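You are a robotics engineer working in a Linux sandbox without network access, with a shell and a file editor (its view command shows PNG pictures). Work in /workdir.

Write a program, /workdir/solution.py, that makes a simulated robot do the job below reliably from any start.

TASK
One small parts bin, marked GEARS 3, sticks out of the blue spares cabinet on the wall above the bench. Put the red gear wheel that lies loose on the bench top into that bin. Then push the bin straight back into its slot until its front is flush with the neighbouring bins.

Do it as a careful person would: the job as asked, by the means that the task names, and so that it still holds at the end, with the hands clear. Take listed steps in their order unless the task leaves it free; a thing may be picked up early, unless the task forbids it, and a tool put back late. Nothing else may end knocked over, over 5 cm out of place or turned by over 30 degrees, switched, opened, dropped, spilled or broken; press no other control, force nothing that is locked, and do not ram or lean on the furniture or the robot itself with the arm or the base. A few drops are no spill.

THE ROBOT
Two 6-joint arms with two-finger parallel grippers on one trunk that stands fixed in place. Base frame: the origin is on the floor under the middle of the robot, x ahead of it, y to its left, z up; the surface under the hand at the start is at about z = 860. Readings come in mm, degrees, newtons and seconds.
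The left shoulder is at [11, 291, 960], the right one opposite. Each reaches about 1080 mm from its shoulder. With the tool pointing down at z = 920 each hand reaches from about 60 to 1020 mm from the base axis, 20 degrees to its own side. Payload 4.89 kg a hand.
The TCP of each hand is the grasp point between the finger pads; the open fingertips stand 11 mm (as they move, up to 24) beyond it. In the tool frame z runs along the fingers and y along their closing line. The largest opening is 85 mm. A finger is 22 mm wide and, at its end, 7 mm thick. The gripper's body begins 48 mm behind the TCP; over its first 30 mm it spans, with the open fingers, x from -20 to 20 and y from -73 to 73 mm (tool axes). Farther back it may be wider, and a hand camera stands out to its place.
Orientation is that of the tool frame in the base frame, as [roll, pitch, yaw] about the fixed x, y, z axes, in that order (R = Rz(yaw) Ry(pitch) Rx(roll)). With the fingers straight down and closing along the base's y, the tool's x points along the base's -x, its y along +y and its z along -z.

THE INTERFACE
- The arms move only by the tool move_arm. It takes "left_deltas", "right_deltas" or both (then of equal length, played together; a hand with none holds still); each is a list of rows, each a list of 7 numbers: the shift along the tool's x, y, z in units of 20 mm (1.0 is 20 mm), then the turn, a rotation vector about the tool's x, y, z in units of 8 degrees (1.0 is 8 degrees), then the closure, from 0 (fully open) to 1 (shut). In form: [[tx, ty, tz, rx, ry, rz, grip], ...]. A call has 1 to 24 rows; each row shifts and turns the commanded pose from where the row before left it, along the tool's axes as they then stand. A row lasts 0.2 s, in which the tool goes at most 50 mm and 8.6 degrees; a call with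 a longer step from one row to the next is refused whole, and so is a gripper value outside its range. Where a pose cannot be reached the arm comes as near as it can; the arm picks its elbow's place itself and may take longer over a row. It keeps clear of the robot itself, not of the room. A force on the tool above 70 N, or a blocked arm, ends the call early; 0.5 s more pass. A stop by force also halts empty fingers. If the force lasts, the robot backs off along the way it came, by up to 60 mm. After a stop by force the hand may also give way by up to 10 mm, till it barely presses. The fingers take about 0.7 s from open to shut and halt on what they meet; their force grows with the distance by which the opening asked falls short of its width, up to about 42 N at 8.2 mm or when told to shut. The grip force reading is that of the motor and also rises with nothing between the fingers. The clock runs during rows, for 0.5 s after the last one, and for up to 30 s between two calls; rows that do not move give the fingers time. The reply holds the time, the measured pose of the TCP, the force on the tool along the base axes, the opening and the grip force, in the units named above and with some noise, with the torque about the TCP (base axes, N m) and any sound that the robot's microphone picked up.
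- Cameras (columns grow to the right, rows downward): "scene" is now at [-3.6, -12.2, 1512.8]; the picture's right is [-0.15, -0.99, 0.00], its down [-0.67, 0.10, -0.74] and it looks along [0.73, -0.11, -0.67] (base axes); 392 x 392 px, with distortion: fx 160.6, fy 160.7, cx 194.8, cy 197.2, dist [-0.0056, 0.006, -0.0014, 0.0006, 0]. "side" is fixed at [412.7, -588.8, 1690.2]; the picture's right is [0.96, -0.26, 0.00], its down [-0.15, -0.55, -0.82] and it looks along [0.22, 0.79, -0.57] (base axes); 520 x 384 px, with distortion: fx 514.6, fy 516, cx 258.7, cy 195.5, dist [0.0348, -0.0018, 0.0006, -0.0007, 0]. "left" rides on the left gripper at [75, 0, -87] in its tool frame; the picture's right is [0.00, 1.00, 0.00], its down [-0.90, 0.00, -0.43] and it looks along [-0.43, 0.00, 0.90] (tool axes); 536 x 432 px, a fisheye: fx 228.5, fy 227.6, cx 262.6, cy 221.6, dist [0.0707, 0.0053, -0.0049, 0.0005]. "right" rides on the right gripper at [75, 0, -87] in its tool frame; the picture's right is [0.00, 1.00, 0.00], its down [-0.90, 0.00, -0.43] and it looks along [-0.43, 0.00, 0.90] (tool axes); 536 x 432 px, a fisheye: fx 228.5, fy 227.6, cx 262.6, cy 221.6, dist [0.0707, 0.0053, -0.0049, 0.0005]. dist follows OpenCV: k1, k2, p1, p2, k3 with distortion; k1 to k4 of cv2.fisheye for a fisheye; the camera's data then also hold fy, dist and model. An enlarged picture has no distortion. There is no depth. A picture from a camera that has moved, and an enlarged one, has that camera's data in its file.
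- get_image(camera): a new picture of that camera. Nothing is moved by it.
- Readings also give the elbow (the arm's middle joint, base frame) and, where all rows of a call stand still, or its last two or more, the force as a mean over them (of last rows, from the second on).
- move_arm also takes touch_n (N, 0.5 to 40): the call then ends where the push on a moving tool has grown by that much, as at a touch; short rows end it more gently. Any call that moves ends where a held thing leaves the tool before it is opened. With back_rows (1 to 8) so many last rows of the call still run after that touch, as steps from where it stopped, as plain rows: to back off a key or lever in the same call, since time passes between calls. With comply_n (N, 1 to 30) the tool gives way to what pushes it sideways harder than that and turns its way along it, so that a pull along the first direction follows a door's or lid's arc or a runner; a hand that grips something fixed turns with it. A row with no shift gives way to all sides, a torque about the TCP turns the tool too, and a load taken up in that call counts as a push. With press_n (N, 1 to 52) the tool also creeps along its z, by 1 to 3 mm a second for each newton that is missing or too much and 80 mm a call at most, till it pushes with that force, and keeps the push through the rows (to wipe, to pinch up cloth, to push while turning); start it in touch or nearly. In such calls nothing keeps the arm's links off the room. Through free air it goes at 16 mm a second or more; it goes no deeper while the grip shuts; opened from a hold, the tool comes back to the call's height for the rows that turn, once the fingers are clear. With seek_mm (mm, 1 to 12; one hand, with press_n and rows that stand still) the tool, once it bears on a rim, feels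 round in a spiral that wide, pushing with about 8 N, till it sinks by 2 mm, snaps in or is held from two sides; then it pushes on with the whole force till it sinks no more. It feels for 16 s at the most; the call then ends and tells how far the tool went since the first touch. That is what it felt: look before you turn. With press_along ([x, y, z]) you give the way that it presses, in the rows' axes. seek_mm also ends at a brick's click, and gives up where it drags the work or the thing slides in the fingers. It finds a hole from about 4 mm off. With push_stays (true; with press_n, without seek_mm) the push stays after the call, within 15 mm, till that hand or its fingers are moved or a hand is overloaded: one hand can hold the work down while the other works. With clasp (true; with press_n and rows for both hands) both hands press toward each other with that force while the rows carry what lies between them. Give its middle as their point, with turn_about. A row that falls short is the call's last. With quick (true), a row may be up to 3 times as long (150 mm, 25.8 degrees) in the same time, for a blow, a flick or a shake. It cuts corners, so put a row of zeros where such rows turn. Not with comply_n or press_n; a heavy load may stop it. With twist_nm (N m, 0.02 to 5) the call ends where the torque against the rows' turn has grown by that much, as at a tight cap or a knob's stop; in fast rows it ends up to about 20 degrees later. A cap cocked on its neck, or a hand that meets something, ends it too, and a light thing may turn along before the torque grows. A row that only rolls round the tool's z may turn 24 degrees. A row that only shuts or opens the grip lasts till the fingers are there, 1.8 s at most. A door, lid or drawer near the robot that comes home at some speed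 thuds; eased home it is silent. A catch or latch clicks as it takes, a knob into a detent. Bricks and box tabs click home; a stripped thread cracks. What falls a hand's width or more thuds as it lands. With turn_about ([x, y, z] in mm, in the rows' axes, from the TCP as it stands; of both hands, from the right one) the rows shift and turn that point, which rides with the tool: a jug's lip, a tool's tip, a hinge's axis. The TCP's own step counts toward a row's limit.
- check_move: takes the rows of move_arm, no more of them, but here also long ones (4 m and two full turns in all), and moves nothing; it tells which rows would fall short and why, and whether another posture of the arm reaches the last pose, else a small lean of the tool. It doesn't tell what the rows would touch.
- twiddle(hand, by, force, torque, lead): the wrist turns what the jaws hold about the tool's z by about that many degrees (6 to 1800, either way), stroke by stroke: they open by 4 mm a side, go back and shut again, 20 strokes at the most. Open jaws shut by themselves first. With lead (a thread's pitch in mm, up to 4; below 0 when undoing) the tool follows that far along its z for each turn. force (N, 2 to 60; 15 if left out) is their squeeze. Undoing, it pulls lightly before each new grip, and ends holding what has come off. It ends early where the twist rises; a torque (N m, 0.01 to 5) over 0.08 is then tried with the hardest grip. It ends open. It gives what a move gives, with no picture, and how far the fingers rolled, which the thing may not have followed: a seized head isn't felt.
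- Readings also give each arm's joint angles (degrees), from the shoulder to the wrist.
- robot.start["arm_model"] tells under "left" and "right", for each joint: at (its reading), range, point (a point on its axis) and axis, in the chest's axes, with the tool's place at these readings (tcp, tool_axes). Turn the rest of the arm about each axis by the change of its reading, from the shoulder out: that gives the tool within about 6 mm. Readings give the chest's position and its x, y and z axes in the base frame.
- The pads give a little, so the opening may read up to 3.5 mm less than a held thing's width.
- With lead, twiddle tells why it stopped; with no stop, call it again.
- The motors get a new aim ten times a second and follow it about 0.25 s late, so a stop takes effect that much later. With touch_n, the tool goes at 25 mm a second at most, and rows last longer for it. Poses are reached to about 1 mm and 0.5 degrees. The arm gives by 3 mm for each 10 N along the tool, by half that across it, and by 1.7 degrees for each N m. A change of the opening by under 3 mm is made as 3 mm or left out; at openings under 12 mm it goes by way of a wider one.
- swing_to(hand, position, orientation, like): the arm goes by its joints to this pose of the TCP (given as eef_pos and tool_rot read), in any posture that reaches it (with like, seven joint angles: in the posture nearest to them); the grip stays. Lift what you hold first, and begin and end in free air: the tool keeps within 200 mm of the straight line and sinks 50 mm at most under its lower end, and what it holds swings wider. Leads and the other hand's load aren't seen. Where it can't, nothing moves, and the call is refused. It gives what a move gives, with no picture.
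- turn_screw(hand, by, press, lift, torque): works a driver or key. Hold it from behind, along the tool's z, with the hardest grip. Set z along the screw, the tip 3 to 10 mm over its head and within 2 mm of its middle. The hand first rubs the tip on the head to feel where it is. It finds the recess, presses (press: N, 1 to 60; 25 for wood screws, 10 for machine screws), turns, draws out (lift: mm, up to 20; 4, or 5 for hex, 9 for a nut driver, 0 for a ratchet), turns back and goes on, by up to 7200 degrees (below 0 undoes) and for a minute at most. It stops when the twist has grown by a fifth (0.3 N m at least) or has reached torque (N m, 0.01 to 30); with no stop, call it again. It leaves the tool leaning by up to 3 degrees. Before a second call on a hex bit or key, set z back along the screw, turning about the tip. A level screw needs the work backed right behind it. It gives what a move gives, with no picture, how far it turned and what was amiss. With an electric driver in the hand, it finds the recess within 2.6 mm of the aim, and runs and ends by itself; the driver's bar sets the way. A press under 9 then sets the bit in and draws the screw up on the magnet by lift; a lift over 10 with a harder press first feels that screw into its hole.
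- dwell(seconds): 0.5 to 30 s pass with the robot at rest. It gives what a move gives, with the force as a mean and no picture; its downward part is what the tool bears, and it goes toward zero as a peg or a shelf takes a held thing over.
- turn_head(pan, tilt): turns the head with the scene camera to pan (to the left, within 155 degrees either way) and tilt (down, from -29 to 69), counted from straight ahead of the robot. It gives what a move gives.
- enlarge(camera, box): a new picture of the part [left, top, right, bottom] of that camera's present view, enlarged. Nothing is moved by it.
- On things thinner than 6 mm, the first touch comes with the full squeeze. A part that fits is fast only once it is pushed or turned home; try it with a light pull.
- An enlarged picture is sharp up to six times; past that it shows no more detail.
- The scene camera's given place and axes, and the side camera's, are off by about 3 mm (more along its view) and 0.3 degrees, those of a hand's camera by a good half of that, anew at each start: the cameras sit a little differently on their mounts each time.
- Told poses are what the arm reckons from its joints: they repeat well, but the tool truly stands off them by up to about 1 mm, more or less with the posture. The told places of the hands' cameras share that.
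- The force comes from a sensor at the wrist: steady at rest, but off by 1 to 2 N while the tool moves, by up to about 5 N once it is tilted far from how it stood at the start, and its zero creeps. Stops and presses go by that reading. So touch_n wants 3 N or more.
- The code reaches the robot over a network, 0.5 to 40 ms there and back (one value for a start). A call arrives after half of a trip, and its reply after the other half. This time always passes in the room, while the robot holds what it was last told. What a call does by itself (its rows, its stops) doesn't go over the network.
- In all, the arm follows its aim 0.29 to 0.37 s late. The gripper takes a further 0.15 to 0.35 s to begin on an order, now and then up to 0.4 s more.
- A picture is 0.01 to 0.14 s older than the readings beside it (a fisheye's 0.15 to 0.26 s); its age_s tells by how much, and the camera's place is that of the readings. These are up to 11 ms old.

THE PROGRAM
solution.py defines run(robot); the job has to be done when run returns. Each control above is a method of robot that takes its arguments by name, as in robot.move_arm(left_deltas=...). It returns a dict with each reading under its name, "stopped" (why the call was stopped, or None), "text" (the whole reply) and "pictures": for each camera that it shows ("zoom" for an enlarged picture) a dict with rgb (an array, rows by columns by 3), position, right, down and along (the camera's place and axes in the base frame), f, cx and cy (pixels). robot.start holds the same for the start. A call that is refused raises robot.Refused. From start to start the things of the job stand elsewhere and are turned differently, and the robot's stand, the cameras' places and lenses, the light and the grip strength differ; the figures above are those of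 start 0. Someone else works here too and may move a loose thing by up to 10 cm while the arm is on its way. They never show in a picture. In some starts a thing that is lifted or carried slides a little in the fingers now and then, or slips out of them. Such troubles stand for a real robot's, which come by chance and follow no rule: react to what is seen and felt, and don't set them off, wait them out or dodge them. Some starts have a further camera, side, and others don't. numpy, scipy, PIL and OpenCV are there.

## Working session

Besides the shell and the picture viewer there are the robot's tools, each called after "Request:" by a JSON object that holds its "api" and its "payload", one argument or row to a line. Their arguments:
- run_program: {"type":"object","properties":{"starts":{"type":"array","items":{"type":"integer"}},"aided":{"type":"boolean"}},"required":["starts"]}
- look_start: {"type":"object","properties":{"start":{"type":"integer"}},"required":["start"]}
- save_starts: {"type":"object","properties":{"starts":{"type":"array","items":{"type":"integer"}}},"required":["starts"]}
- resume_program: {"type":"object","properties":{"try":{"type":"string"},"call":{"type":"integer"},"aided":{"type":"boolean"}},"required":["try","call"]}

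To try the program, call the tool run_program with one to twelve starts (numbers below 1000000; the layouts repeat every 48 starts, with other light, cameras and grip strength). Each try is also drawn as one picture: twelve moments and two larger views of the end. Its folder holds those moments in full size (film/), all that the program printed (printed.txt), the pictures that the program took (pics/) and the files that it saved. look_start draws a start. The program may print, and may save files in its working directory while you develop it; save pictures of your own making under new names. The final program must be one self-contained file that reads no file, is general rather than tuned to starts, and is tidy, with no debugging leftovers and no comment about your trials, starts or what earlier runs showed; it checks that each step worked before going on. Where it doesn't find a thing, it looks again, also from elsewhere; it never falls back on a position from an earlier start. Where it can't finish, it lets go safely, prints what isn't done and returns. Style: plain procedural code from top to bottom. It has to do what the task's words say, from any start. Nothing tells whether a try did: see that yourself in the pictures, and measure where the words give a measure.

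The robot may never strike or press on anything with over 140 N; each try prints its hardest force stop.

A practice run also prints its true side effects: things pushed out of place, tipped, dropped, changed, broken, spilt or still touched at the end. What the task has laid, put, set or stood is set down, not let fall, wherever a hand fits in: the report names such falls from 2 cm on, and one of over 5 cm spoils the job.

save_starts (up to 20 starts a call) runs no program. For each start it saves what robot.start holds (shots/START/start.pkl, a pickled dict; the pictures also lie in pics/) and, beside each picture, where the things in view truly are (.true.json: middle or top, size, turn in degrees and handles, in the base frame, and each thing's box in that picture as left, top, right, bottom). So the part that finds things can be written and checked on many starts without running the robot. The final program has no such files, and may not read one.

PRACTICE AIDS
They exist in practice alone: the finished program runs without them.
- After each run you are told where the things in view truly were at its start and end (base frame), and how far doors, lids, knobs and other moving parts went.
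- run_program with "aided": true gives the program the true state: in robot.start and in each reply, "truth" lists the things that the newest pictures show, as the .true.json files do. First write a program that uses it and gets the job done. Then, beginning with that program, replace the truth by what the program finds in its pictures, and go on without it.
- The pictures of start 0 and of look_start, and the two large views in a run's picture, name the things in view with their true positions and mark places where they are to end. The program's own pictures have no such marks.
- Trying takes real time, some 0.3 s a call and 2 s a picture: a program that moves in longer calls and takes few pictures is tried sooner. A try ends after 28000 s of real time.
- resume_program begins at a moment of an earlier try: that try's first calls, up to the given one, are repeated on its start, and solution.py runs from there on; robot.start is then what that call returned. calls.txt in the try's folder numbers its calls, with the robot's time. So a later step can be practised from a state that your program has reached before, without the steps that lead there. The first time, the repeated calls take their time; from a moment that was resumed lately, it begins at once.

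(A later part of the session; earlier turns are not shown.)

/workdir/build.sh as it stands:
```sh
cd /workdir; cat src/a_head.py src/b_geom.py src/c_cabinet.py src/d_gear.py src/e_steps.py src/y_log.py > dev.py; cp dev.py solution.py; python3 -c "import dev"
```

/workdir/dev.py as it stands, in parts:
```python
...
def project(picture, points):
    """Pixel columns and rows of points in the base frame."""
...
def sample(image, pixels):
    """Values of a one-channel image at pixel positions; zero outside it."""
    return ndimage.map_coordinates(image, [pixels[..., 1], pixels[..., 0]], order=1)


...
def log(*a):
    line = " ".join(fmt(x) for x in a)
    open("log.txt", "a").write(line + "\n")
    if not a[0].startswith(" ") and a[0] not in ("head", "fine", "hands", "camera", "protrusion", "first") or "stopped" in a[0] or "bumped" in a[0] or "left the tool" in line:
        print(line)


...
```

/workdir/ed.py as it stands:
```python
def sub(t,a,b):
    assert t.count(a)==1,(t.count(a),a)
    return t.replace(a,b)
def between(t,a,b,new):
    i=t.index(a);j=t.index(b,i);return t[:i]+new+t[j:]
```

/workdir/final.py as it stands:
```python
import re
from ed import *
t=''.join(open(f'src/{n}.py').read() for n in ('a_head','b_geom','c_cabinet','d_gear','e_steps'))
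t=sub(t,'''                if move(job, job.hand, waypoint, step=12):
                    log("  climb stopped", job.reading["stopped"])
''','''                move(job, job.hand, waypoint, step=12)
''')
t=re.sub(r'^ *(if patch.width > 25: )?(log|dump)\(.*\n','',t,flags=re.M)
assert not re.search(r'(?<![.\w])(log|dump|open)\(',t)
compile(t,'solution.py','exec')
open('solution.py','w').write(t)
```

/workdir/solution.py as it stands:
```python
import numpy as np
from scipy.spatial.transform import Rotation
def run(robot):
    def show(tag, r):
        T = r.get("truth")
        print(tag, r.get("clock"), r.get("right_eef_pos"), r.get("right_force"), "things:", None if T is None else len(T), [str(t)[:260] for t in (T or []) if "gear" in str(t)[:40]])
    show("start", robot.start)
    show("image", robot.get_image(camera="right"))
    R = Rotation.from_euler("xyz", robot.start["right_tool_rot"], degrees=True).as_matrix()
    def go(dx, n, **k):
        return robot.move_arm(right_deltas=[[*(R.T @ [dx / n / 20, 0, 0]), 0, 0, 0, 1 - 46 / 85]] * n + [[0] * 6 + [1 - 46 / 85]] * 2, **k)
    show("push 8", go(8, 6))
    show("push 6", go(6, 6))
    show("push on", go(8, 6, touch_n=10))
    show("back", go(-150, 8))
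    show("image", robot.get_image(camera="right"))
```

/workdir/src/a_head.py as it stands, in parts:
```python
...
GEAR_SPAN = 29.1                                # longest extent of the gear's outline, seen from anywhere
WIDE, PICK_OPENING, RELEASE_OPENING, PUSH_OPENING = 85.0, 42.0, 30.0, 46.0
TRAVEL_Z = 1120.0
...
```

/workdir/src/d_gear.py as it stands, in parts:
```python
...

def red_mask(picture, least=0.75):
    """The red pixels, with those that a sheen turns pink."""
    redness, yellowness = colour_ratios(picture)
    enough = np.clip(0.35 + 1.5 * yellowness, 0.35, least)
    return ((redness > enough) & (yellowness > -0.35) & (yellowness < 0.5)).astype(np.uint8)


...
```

```bash
cd /workdir && python3 - <<'EOF'
import re
for l in open('runs/024_start49/printed.txt'):
    m=re.search(r"'gears three drawer',.*?'now': ([-\d.]+)",l)
    print(l[:l.index('things')+11], m and m.group(1))
EOF
python3 -c "
import numpy as np
print('TCP x of the second push in run 022:', 833.4+1.3-23.5*np.sin(np.radians(60)))"
python3 final.py && awk 'length>120' solution.py && wc -l solution.py && python3 -m pyflakes solution.py; sed -n '/^# -* getting ready/,$p' solution.py
```

```text
start 240.0 [796.7, 119.6, 1161.7] [-1.7, -1.0, 0.6] things: 16  17.6
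image None None None things: 16  17.6
push 8 242.3 [805.4, 119.9, 1161.6] [-1.9, -0.9, 0.8] things: 16  8.9
push 6 244.6 [811.2, 119.8, 1161.7] [-1.1, -1.0, 1.0] things: 16  3.0
push on 246.4 [814.2, 120.1, 1161.7] [-1.2, -2.0, 0.7] things: 16  -0.0
back 249.1 [664.4, 119.9, 1162.8] [2.2, -0.9, 0.9] things: 16  -0.0
image None None None things: 16  -0.0
TCP x of the second push in run 022: 814.3484030110657
938 solution.py
# ---------------------------------------------------------------- getting ready

def free_hand(job, hand):
    """Open a hand and, if it is down among the things, lift it straight up. Tells whether it is free."""
    set_opening(job, hand, WIDE)
    if job.reading[hand + "_opening"] < WIDE - 10:
        print(f"The {hand} hand is caught in something, and stays where it is so as not to drag that along.")
        return False
    here = pose_now(job, hand)
    if here[2] < TRAVEL_Z:
        move(job, hand, here + pose(0, 0, TRAVEL_Z + 20 - here[2]), step=6)
    return True


def look_for_cabinet(job):
    """Find the room frame roughly with the head camera. Tells whether it did."""
    lens = job.robot.start["pictures"]["scene"]
    for pan in (0, -30, 30, -60, 60):
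        job.robot.turn_head(pan=pan, tilt=22)
        room, score = search_grid(enlarged(job, "scene", (lens["cx"], lens["cy"]), 0.55 * lens["f"]))
        if score > 0.02:
            job.room = room
            return True
    return False


def way_into_bin(pitch):
    """From in front of the shelf, over the bin's rim and down to its floor."""
    return [pose(x, 0, z, 0, pitch) for x, z in ((-250, BIN_RIM + 31), (-74, BIN_RIM + 29), (-45, BIN_RIM - 5),
                                                 (-32, BIN_RIM - 11), (-32, BIN_FLOOR + 4))]


def bin_pitch(job, hand):
    """The steepest tilt with which this hand passes under the shelf and reaches into the bin, or None."""
    push = [CABINET_VIEW, pose(-140, 0, PUSH_Z, 0, PUSH_PITCH), pose(3, 0, PUSH_Z, 0, PUSH_PITCH)]
    for pitch in range(40, 56, 2):
        if all(clearances(job, hand, way, furniture=SURROUNDINGS).min() > 10 for way in (way_into_bin(pitch), push)):
            return pitch
    return None


def bin_stands_out(job):
    """Fit the room frame closely with the hand's camera and measure how far the bin stands out."""
    for shift in ((0, 0), (-30, -30), (-20, 30)):
        if not travel(job, job.hand, CABINET_VIEW + pose(*shift, 0)):
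            continue
        view = photo(job, job.hand)
        cabinet = enlarged(job, job.hand, project(view, to_base(job.room, [0, 0, BAR_Z[2]])), 145)
        room, score = fit_grid(cabinet, job.room, (6, 3, 1.5), True)
        if score < 0.08:
            continue
        job.room = room
        labels = enlarged(job, job.hand, project(view, to_base(room, [0, 0, LABEL_Z - 10])), 80)
        depth, match = bin_protrusion(job, labels)
        if match > 0.75:
            return depth
    raise Trouble("the bin cannot be made out in the cabinet")


def get_ready(job):
    """Find the cabinet, move the hands aside, and see which of them can carry the gear to the bin."""
    job.hands = [hand for hand in HANDS if free_hand(job, hand)]
    for hand in HANDS:
        note_resting(job, hand)
    look_for_cabinet(job)
    job.hands = [hand for hand in job.hands if park(job, hand)]
    if not look_for_cabinet(job):
        raise Trouble("the blue cabinet is nowhere to be seen")
    for hand in job.hands:
        check_camera(job, hand)
    pitches = {hand: pitch for hand in job.hands if (pitch := bin_pitch(job, hand))}
    if not pitches:
        raise Trouble("neither hand reaches the bin")
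    job.hand = min(pitches, key=lambda hand: (pitches[hand], side_of(hand)))
    job.carriers = {hand: pitch for hand, pitch in pitches.items() if pitch <= pitches[job.hand] + 4}
    if bin_stands_out(job) < 80:
        raise Trouble("the bin does not stand far enough out to reach into it")


def use_hand(job, hand, opening):
    """Go on with this hand, opened so far; the other one rests aside."""
    if hand != job.hand and not park(job, job.hand):
        raise Trouble(f"the {job.hand} hand cannot be moved aside")
    job.hand = hand
    set_opening(job, hand, opening)


# ---------------------------------------------------------------- picking the gear up

def look_from(job, x, y, yaw, pitch):
    """Bring the working hand's camera over a spot, or as near to it as there is room. Tells whether it did."""
    start, wanted = pose_now(job, job.hand), pose(x, y, TRAVEL_Z, yaw, pitch)
    wanted[:2] -= (tool_axes(wanted) @ CAMERA_FROM_TIPS)[:2]
    for nudge in sorted(np.mgrid[-300:101:50, -100:101:50].reshape(2, -1).T, key=np.linalg.norm):
        goal = wanted + pose(*nudge, 0)
        if clearances(job, job.hand, [goal, goal]).min() > 20 and route(job, job.hand, start, goal):
            return travel(job, job.hand, goal)
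    return False


def wheels_in_view(job):
    """Solid red things of about the gear's size in the hand camera's view, each enlarged; the likeliest first."""
    spots = [patch for patch in red_patches(job, photo(job, job.hand), 0.62)
             if 0.55 < patch.size < 1.9 and box_distance(patch.place, BENCH_LOW, BENCH_HIGH) < 80]
    for spot in sorted(spots, key=lambda patch: abs(np.log(patch.size)) + 1 - patch.solid)[:6]:
        for patch in red_patches(job, enlarged(job, job.hand, spot.pixel, max(36, spot.width))):
            if patch.solid > 0.8 and 0.88 < patch.size < 1.8:
                yield patch


def find_gear(job):
    """Look over the bench from one place after another till the gear is seen. Gives its place, or None.

    It is known by its teeth or, if it stands on its rim and shows none, by having its size from many sides.
    """
    wheels = []
    for hand in sorted(job.hands, key=lambda hand: hand != job.hand):
        use_hand(job, hand, WIDE)
        for view in SEARCH_VIEWS:
            if not look_from(job, *view):
                continue
            for wheel in wheels_in_view(job):
                if wheel.teeth > 0.015:
                    return wheel.place if wheel.size < 1.025 else wheel.eye + wheel.reach * wheel.line
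                wheels.append(wheel)
        gear = agreed_place([wheel for wheel in wheels if wheel.solid > 0.87], 0.07)
        if gear is not None:
            return gear
    return None


def gear_from_all_sides(job, pictures, gear):
    """The gear's place, with its height over the bench, from where the lines of sight to it cross."""
    place = agreed_place([patch for picture in pictures for patch in red_patches(job, picture, 0.62)
                          if np.linalg.norm(np.cross(gear - patch.eye, patch.line)) < GEAR_SPAN], 0.25)
    if place is None:
        return gear
    return place if place[2] > LYING_Z + 4.5 else np.array([*place[:2], LYING_Z])


def way_to_gear(gear, grasp):
    """The poses over the clutter, a little short of the gear, and with the pads at its sides."""
    forward, pitch = turn_z(grasp.yaw)[:, 0], np.radians(grasp.pitch)
    tips = gear + (12 * np.sin(pitch) + grasp.offset) * forward
    tips[2] += FINGER_WIDTH / 2 * abs(np.sin(pitch)) - GEAR_THICKNESS / 2
    rise = np.array([0, 0, 1]) - (grasp.approach == "along the fingers") * np.tan(pitch) * forward
    top, near, down = (pose(*(tips + height * rise), grasp.yaw, grasp.pitch) for height in (TRAVEL_Z - tips[2], 35, 0))
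    if grasp.approach == "from mid-bench":
        top[0] = np.clip(top[0], *MID_BENCH_X)
    return [top, near, down]


def room_for(job, gear, grasp, clutter):
    """A smooth minimum of the gaps that the arm keeps on its way down to the gear."""
    gaps = clearances(job, grasp.hand, way_to_gear(gear, grasp), clutter, step=8)
    return gaps.min() - 3 * np.log(np.exp((gaps.min() - gaps) / 3).sum())


def plan_grasp(job, gear, clutter):
    """The hand, turn and tilt that leave the most room, upright if possible and unlike the grasps tried there."""
    def rated(hand, yaw, pitch, approach, offset=0):
        grasp = SimpleNamespace(hand=hand, yaw=yaw, pitch=pitch, approach=approach, offset=offset)
        grasp.gap = room_for(job, gear, grasp, clutter)
        repeats = sum(abs(yaw - old_yaw) < 40 and np.linalg.norm(gear - place) < 15 for place, old_yaw in job.tried)
        grasp.cost = (20 * np.logaddexp(0, (3 - grasp.gap) / 6) + 0.006 * pitch ** 2 + 0.01 * abs(yaw) + abs(offset)
                      + 0.2 * job.carriers[hand] + (hand != job.hand) + (approach != "from mid-bench") + 8 * repeats)
        return grasp

    choices = product(job.carriers, range(-195, 196, 15), GRASP_PITCHES, APPROACHES)
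    grasps = sorted((rated(*choice) for choice in choices), key=lambda grasp: grasp.cost)
    grasps += [rated(grasp.hand, grasp.yaw, grasp.pitch, grasp.approach, offset)
               for grasp in grasps[:40] for offset in (-5, 5) if offset * grasp.pitch <= 0 and abs(grasp.pitch) <= 20]
    for grasp in sorted((grasp for grasp in grasps if grasp.gap > -8), key=lambda grasp: grasp.cost):
        top, front = way_to_gear(gear, grasp)[0], way_into_bin(job.carriers[grasp.hand])[0]
        if route(job, grasp.hand, pose_now(job, grasp.hand), top) and route(job, grasp.hand, top, front):
            return grasp
    return None


def gear_before_fingers(job, expected):
    """Where exactly the gear lies, seen from close by; None if it is no longer where it was."""
    view = photo(job, job.hand)
    close_up = enlarged(job, job.hand, project(view, to_base(job.room, expected)), 60)
    for patch in red_patches(job, close_up, height=expected[2]):
        if patch.solid > 0.7 and abs(patch.size - 1) < 0.15 and np.linalg.norm(patch.place - expected) < 20:
            return patch.place
    return None


def holds_something(job):
    return job.opening[job.hand] == 0 and job.reading[job.hand + "_opening"] > 3


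def holds_gear(job):
    """Whether the fingers are kept apart by something red and no wider than the gear."""
    if not holds_something(job) or job.reading[job.hand + "_opening"] > GEAR_SPAN + 2:
        return False
    view = photo(job, job.hand)
    column, row = project(view, to_base(job.room, pose_now(job, job.hand)[:3])).astype(int)
    red = red_mask(view, 0.62)[row - 35:row + 35, column - 22:column + 22].sum()
    return red > 60


def touch_down(job, low):
    """Feel the way straight down to a pose, and rise a little from what is touched."""
    if move(job, job.hand, low, step=1.5, touch_n=4):
        move(job, job.hand, pose_now(job, job.hand) + pose(0, 0, 1.5))


def climb(job, way):
    """Follow the rest of a rising way to its end, also if a stop comes between."""
    for waypoint in way:
        for _ in range(2):
            if pose_now(job, job.hand)[2] < waypoint[2] - 3:
                move(job, job.hand, waypoint, step=12)


def close_on_gear(job, gear, grasp, clutter):
    """From over the clutter, go down to the gear, aim anew and shut the fingers. Tells whether they hold it."""
    if move(job, job.hand, way_to_gear(gear, grasp)[1], step=10, touch_n=6):
        return False
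    gear = gear_before_fingers(job, gear)
    if gear is None or room_for(job, gear, grasp, clutter) < min(grasp.gap - 4, 4):
        return False
    job.way_back = _, near, down = way_to_gear(gear, grasp)
    move(job, job.hand, near, step=10)
    if move(job, job.hand, down + 0.25 * (near - down), step=4, touch_n=5):
        return False
    touch_down(job, down + pose(0, 0, -5))
    if pose_now(job, job.hand)[2] > down[2] + GEAR_THICKNESS - 3:
        return False
    set_opening(job, job.hand, 0)
    return holds_gear(job)


def survey(job, gear):
    """Look at the gear from ever more sides till there is a roomy grasp. Gives (its place, the grasp, the map)."""
    gear_y = to_base(job.room, gear)[1]
    pictures = [photo(job, job.hand)]
    for hand in sorted(job.hands, key=lambda hand: -side_of(hand) * gear_y - 100 * (hand == job.hand)):
        use_hand(job, hand, WIDE)
        for ring in (INNER_RING, OUTER_RING):
            for x, y, yaw, pitch in ring:
                if look_from(job, gear[0] + x, gear[1] + y, yaw, pitch):
                    pictures.append(photo(job, hand))
            gear = gear_from_all_sides(job, pictures, gear)
            clutter = clutter_map(job, pictures, gear)
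            grasp = plan_grasp(job, gear, clutter)
            if grasp and grasp.gap > (10 if ring is INNER_RING else 5):
                return gear, grasp, clutter
    if grasp is None:
        raise Trouble("there is no room to take hold of the gear wheel")
    return gear, grasp, clutter


def pick_up(job, gear):
    """Take the gear and lift it over the clutter. Tells whether it is in the hand."""
    gear, grasp, clutter = survey(job, gear)
    use_hand(job, grasp.hand, PICK_OPENING)
    job.way_back = way_to_gear(gear, grasp)
    job.tried.append((gear, grasp.yaw))
    if not travel(job, job.hand, job.way_back[0]):
        return False
    if not close_on_gear(job, gear, grasp, clutter):
        set_opening(job, job.hand, PICK_OPENING)
    climb(job, job.way_back[::-1])
    return holds_something(job)


# ---------------------------------------------------------------- the bin

def set_into_bin(job):
    """Carry the gear into the bin, let go of it there, and come out again."""
    front, over, *inside, floor = way_into_bin(job.carriers[job.hand])
    if not travel(job, job.hand, front, over):
        return
    if not any(move(job, job.hand, waypoint, step=4, touch_n=6) for waypoint in inside):
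        touch_down(job, floor)
    x, _, z = pose_now(job, job.hand)[:3]
    if x > -60 and z < BIN_RIM - 8:
        set_opening(job, job.hand, RELEASE_OPENING)
    climb(job, [*inside[::-1], over])
    move(job, job.hand, front)


def gear_in_bin(job):
    """Look into the open bin, over its front and if need be over its sides, for red on its floor."""
    x, y = np.mgrid[-90:25, -40:41]
    floor = to_base(job.room, np.stack([x, y, BIN_FLOOR + GEAR_THICKNESS + 0 * x], -1))
    for place in BIN_VIEWS:
        if travel(job, job.hand, pose(*place)):
            view = photo(job, job.hand)
            red = sample(red_mask(view, 0.62), project(view, floor)).sum()
            if red > 60:
                return True
    return False


def put_back(job):
    """Set a gear that is still in the hand down where it was taken or, with no way there, straight below."""
    if job.hand is None or not holds_something(job):
        return
    top, near, down = job.way_back
    if travel(job, job.hand, top):
        move(job, job.hand, near, step=10, touch_n=6)
    else:
        top = near = pose_now(job, job.hand)
        down = pose(*top[:2], BENCH_Z, *top[3:5])
    touch_down(job, down)
    set_opening(job, job.hand, PICK_OPENING)
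    climb(job, [near, top])


def deliver_gear(job):
    """Fetch the gear and set it into the bin, anew if it was moved or has slipped, till it is seen in there."""
    for _ in range(10):
        gear = find_gear(job)
        if gear is None:
            raise Trouble("the red gear wheel is nowhere to be seen")
        if pick_up(job, gear):
            set_into_bin(job)
            put_back(job)
            if gear_in_bin(job):
                return
    raise Trouble("the gear wheel could not be brought into the bin")


def push_bin_home(job):
    """Push on the bin's front, a finger to each side of its tab, till it is seen to be flush."""
    set_opening(job, job.hand, PUSH_OPENING)
    for force in (10, 25, 40):
        if not travel(job, job.hand, pose(-170, 0, PUSH_Z, 0, PUSH_PITCH)):
            raise Trouble("the hand cannot get in front of the bin")
        move(job, job.hand, pose(-15, 0, PUSH_Z, 0, PUSH_PITCH), step=7, touch_n=40)
        move(job, job.hand, pose(force / 2, 0, PUSH_Z, 0, PUSH_PITCH), step=1.5, touch_n=force)
        move(job, job.hand, pose(-170, 0, PUSH_Z, 0, PUSH_PITCH), step=20)
        if bin_stands_out(job) < 2.5:
            return
    raise Trouble("the bin does not go all the way in")


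# ---------------------------------------------------------------- the job

def run(robot):
    job = SimpleNamespace(
        robot=robot,
        reading=robot.start,    # the newest readings
        room=UNKNOWN_ROOM,      # the room frame's place in the base frame
        hands=[],               # the hands that are free to move
        hand=None,              # the one at work
        carriers={},            # those that reach into the bin, each with its tilt there
        opening={},             # the opening asked of each hand
        resting={},             # the space that each arm takes up at rest
        camera_error={},        # how far off each hand camera's told place is
        tried=[],               # the place and turn of each grasp so far
        way_back=None)          # the way down to where the gear was taken
    to_do = ["put the gear wheel into the bin", "push the bin flush"]
    try:
        get_ready(job)
        deliver_gear(job)
        to_do.pop(0)
        push_bin_home(job)
        print("Done: the gear wheel is in the bin, and the bin is flush.")
    except (Trouble, robot.Refused) as trouble:
        print(f"Not done: {'; '.join(to_do)} ({trouble}).")
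        put_back(job)
    if job.hand:
        park(job, job.hand)
python3.13: No module named pyflakes
```

```bash
cd /workdir && python3 - <<'EOF'
from ed import *
t=open('src/e_steps.py').read()
t=sub(t,'''    red = red_mask(view, 0.62)[row - 35:row + 35, column - 22:column + 22].sum()
    log("  held", job.reading[job.hand + "_opening"], red)
    return red > 60
''','''    between_fingers = red_mask(view, DULL_RED)[row - 35:row + 35, column - 22:column + 22]
    log("  held", job.reading[job.hand + "_opening"], between_fingers.sum())
    return between_fingers.sum() > 60
''')
t=sub(t,'''            red = sample(red_mask(view, 0.62), project(view, floor)).sum()
            log("red in bin", place, red)
            if red > 60:
''','''            red_area = sample(red_mask(view, DULL_RED), project(view, floor)).sum()
            log("red in bin", place, red_area)
            if red_area > 60:
''')
t=t.replace(', 0.62)',', DULL_RED)')
open('src/e_steps.py','w').write(t)
t=open('src/d_gear.py').read()
t=t.replace(', 0.62)',', DULL_RED)').replace('least=0.75','least=CLEAR_RED')
open('src/d_gear.py','w').write(t)
t=open('src/a_head.py').read()
t=sub(t,'''WIDE, PICK_OPENING,''','''CLEAR_RED, DULL_RED = 0.75, 0.62                # least logarithm of red over green
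WIDE, PICK_OPENING,''')
open('src/a_head.py','w').write(t)
EOF
sh build.sh && python3 final.py && awk 'length>120' solution.py; wc -l solution.py; grep -n "0\.62\|_RED" solution.py; tail -c 60 solution.py | od -c | tail -3
python3 - <<'EOF'
import ast,builtins
t=open('/workdir/solution.py').read();m=ast.parse(t)
loads={n.id for n in ast.walk(m) if isinstance(n,ast.Name) and isinstance(n.ctx,ast.Load)}
stores={n.id for n in ast.walk(m) if isinstance(n,ast.Name) and isinstance(n.ctx,ast.Store)}|{n.name for n in ast.walk(m) if isinstance(n,(ast.FunctionDef,ast.ClassDef,ast.ExceptHandler))}|{n.arg for n in ast.walk(m) if isinstance(n,ast.arg)}|{(a.asname or a.name) for n in ast.walk(m) if isinstance(n,(ast.Import,ast.ImportFrom)) for a in n.names}
print('unused',stores-loads);print('undefined',loads-stores-set(dir(builtins)))
for f in m.body:
    if isinstance(f,ast.FunctionDef):
        l={n.id for n in ast.walk(f) if isinstance(n,ast.Name) and isinstance(n.ctx,ast.Load)}
        s={n.id for n in ast.walk(f) if isinstance(n,ast.Name) and isinstance(n.ctx,ast.Store)}|{n.arg for n in ast.walk(f) if isinstance(n,ast.arg)}
        if s-l-{'_'}: print(f.name,s-l)
EOF
python3 -c "import solution" && grep -n "#\|print(" solution.py | cut -c1-140
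```

```text
939 solution.py
65:CLEAR_RED, DULL_RED = 0.75, 0.62                # least logarithm of red over green
434:def red_mask(picture, least=CLEAR_RED):
452:def red_patches(job, picture, least=CLEAR_RED, height=LYING_Z):
520:    red = red_mask(picture, DULL_RED)
674:    spots = [patch for patch in red_patches(job, photo(job, job.hand), DULL_RED)
705:    place = agreed_place([patch for picture in pictures for patch in red_patches(job, picture, DULL_RED)
771:    between_fingers = red_mask(view, DULL_RED)[row - 35:row + 35, column - 22:column + 22]
864:            red_area = sample(red_mask(view, DULL_RED), project(view, floor)).sum()
0000040                                   p   a   r   k   (   j   o   b
0000060   ,       j   o   b   .   h   a   n   d   )  \n
0000074
unused {'_', 'run'}
undefined set()
17:# The furniture, in the room frame.
19:MID_BENCH_X = (-440.0, -250.0)                  # clear of both the bench's edge and the shelf
27:    [[-146, -425, 1398], [150, 2500, 1800]],    # shelf with what stands on it
28:    [[-100, -355, 1275], [150, -320, 1400]],    # shelf bracket
29:    [[100, -3000, 0], [500, 3000, 2500]],       # wall with its trunking
30:    [[68, -3000, 935], [100, 3000, 1020]],      # plugs in the trunking
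33:    [[-22, -235, 1075], [150, 235, 1307]],      # cabinet with its pull tabs
34:    [[-122, -43, 1135], [0, 43, 1183]],         # the open bin
41:# The robot.
45:TIP = 23.5                                      # fingertips beyond the TCP when they hold the gear
49:# Balls (x, y, z, radius; tool frame) over the hand, opened for picking, and over its camera's line of sight.
50:# Each has a twin at -y.
60:# The job.
64:GEAR_SPAN = 29.1                                # longest extent of the gear's outline, seen from anywhere
65:CLEAR_RED, DULL_RED = 0.75, 0.62                # least logarithm of red over green
73:# Views (x, y, yaw, pitch) of the hand's camera: over the bench for searching, and round the gear for mapping.
85:# ---------------------------------------------------------------- frames and arm geometry
216:# ---------------------------------------------------------------- moving
277:# ---------------------------------------------------------------- pictures
346:# ---------------------------------------------------------------- the cabinet
426:# ---------------------------------------------------------------- the gear and what stands round it
572:# ---------------------------------------------------------------- getting ready
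578:        print(f"The {hand} hand is caught in something, and stays where it is so as not to drag that along.")
659:# ---------------------------------------------------------------- picking the gear up
841:# ---------------------------------------------------------------- the bin
913:# ---------------------------------------------------------------- the job
918:        reading=robot.start,    # the newest readings
919:        room=UNKNOWN_ROOM,      # the room frame's place in the base frame
920:        hands=[],               # the hands that are free to move
921:        hand=None,              # the one at work
922:        carriers={},            # those that reach into the bin, each with its tilt there
923:        opening={},             # the opening asked of each hand
924:        resting={},             # the space that each arm takes up at rest
925:        camera_error={},        # how far off each hand camera's told place is
926:        tried=[],               # the place and turn of each grasp so far
927:        way_back=None)          # the way down to where the gear was taken
934:        print("Done: the gear wheel is in the bin, and the bin is flush.")
936:        print(f"Not done: {'; '.join(to_do)} ({trouble}).")
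```

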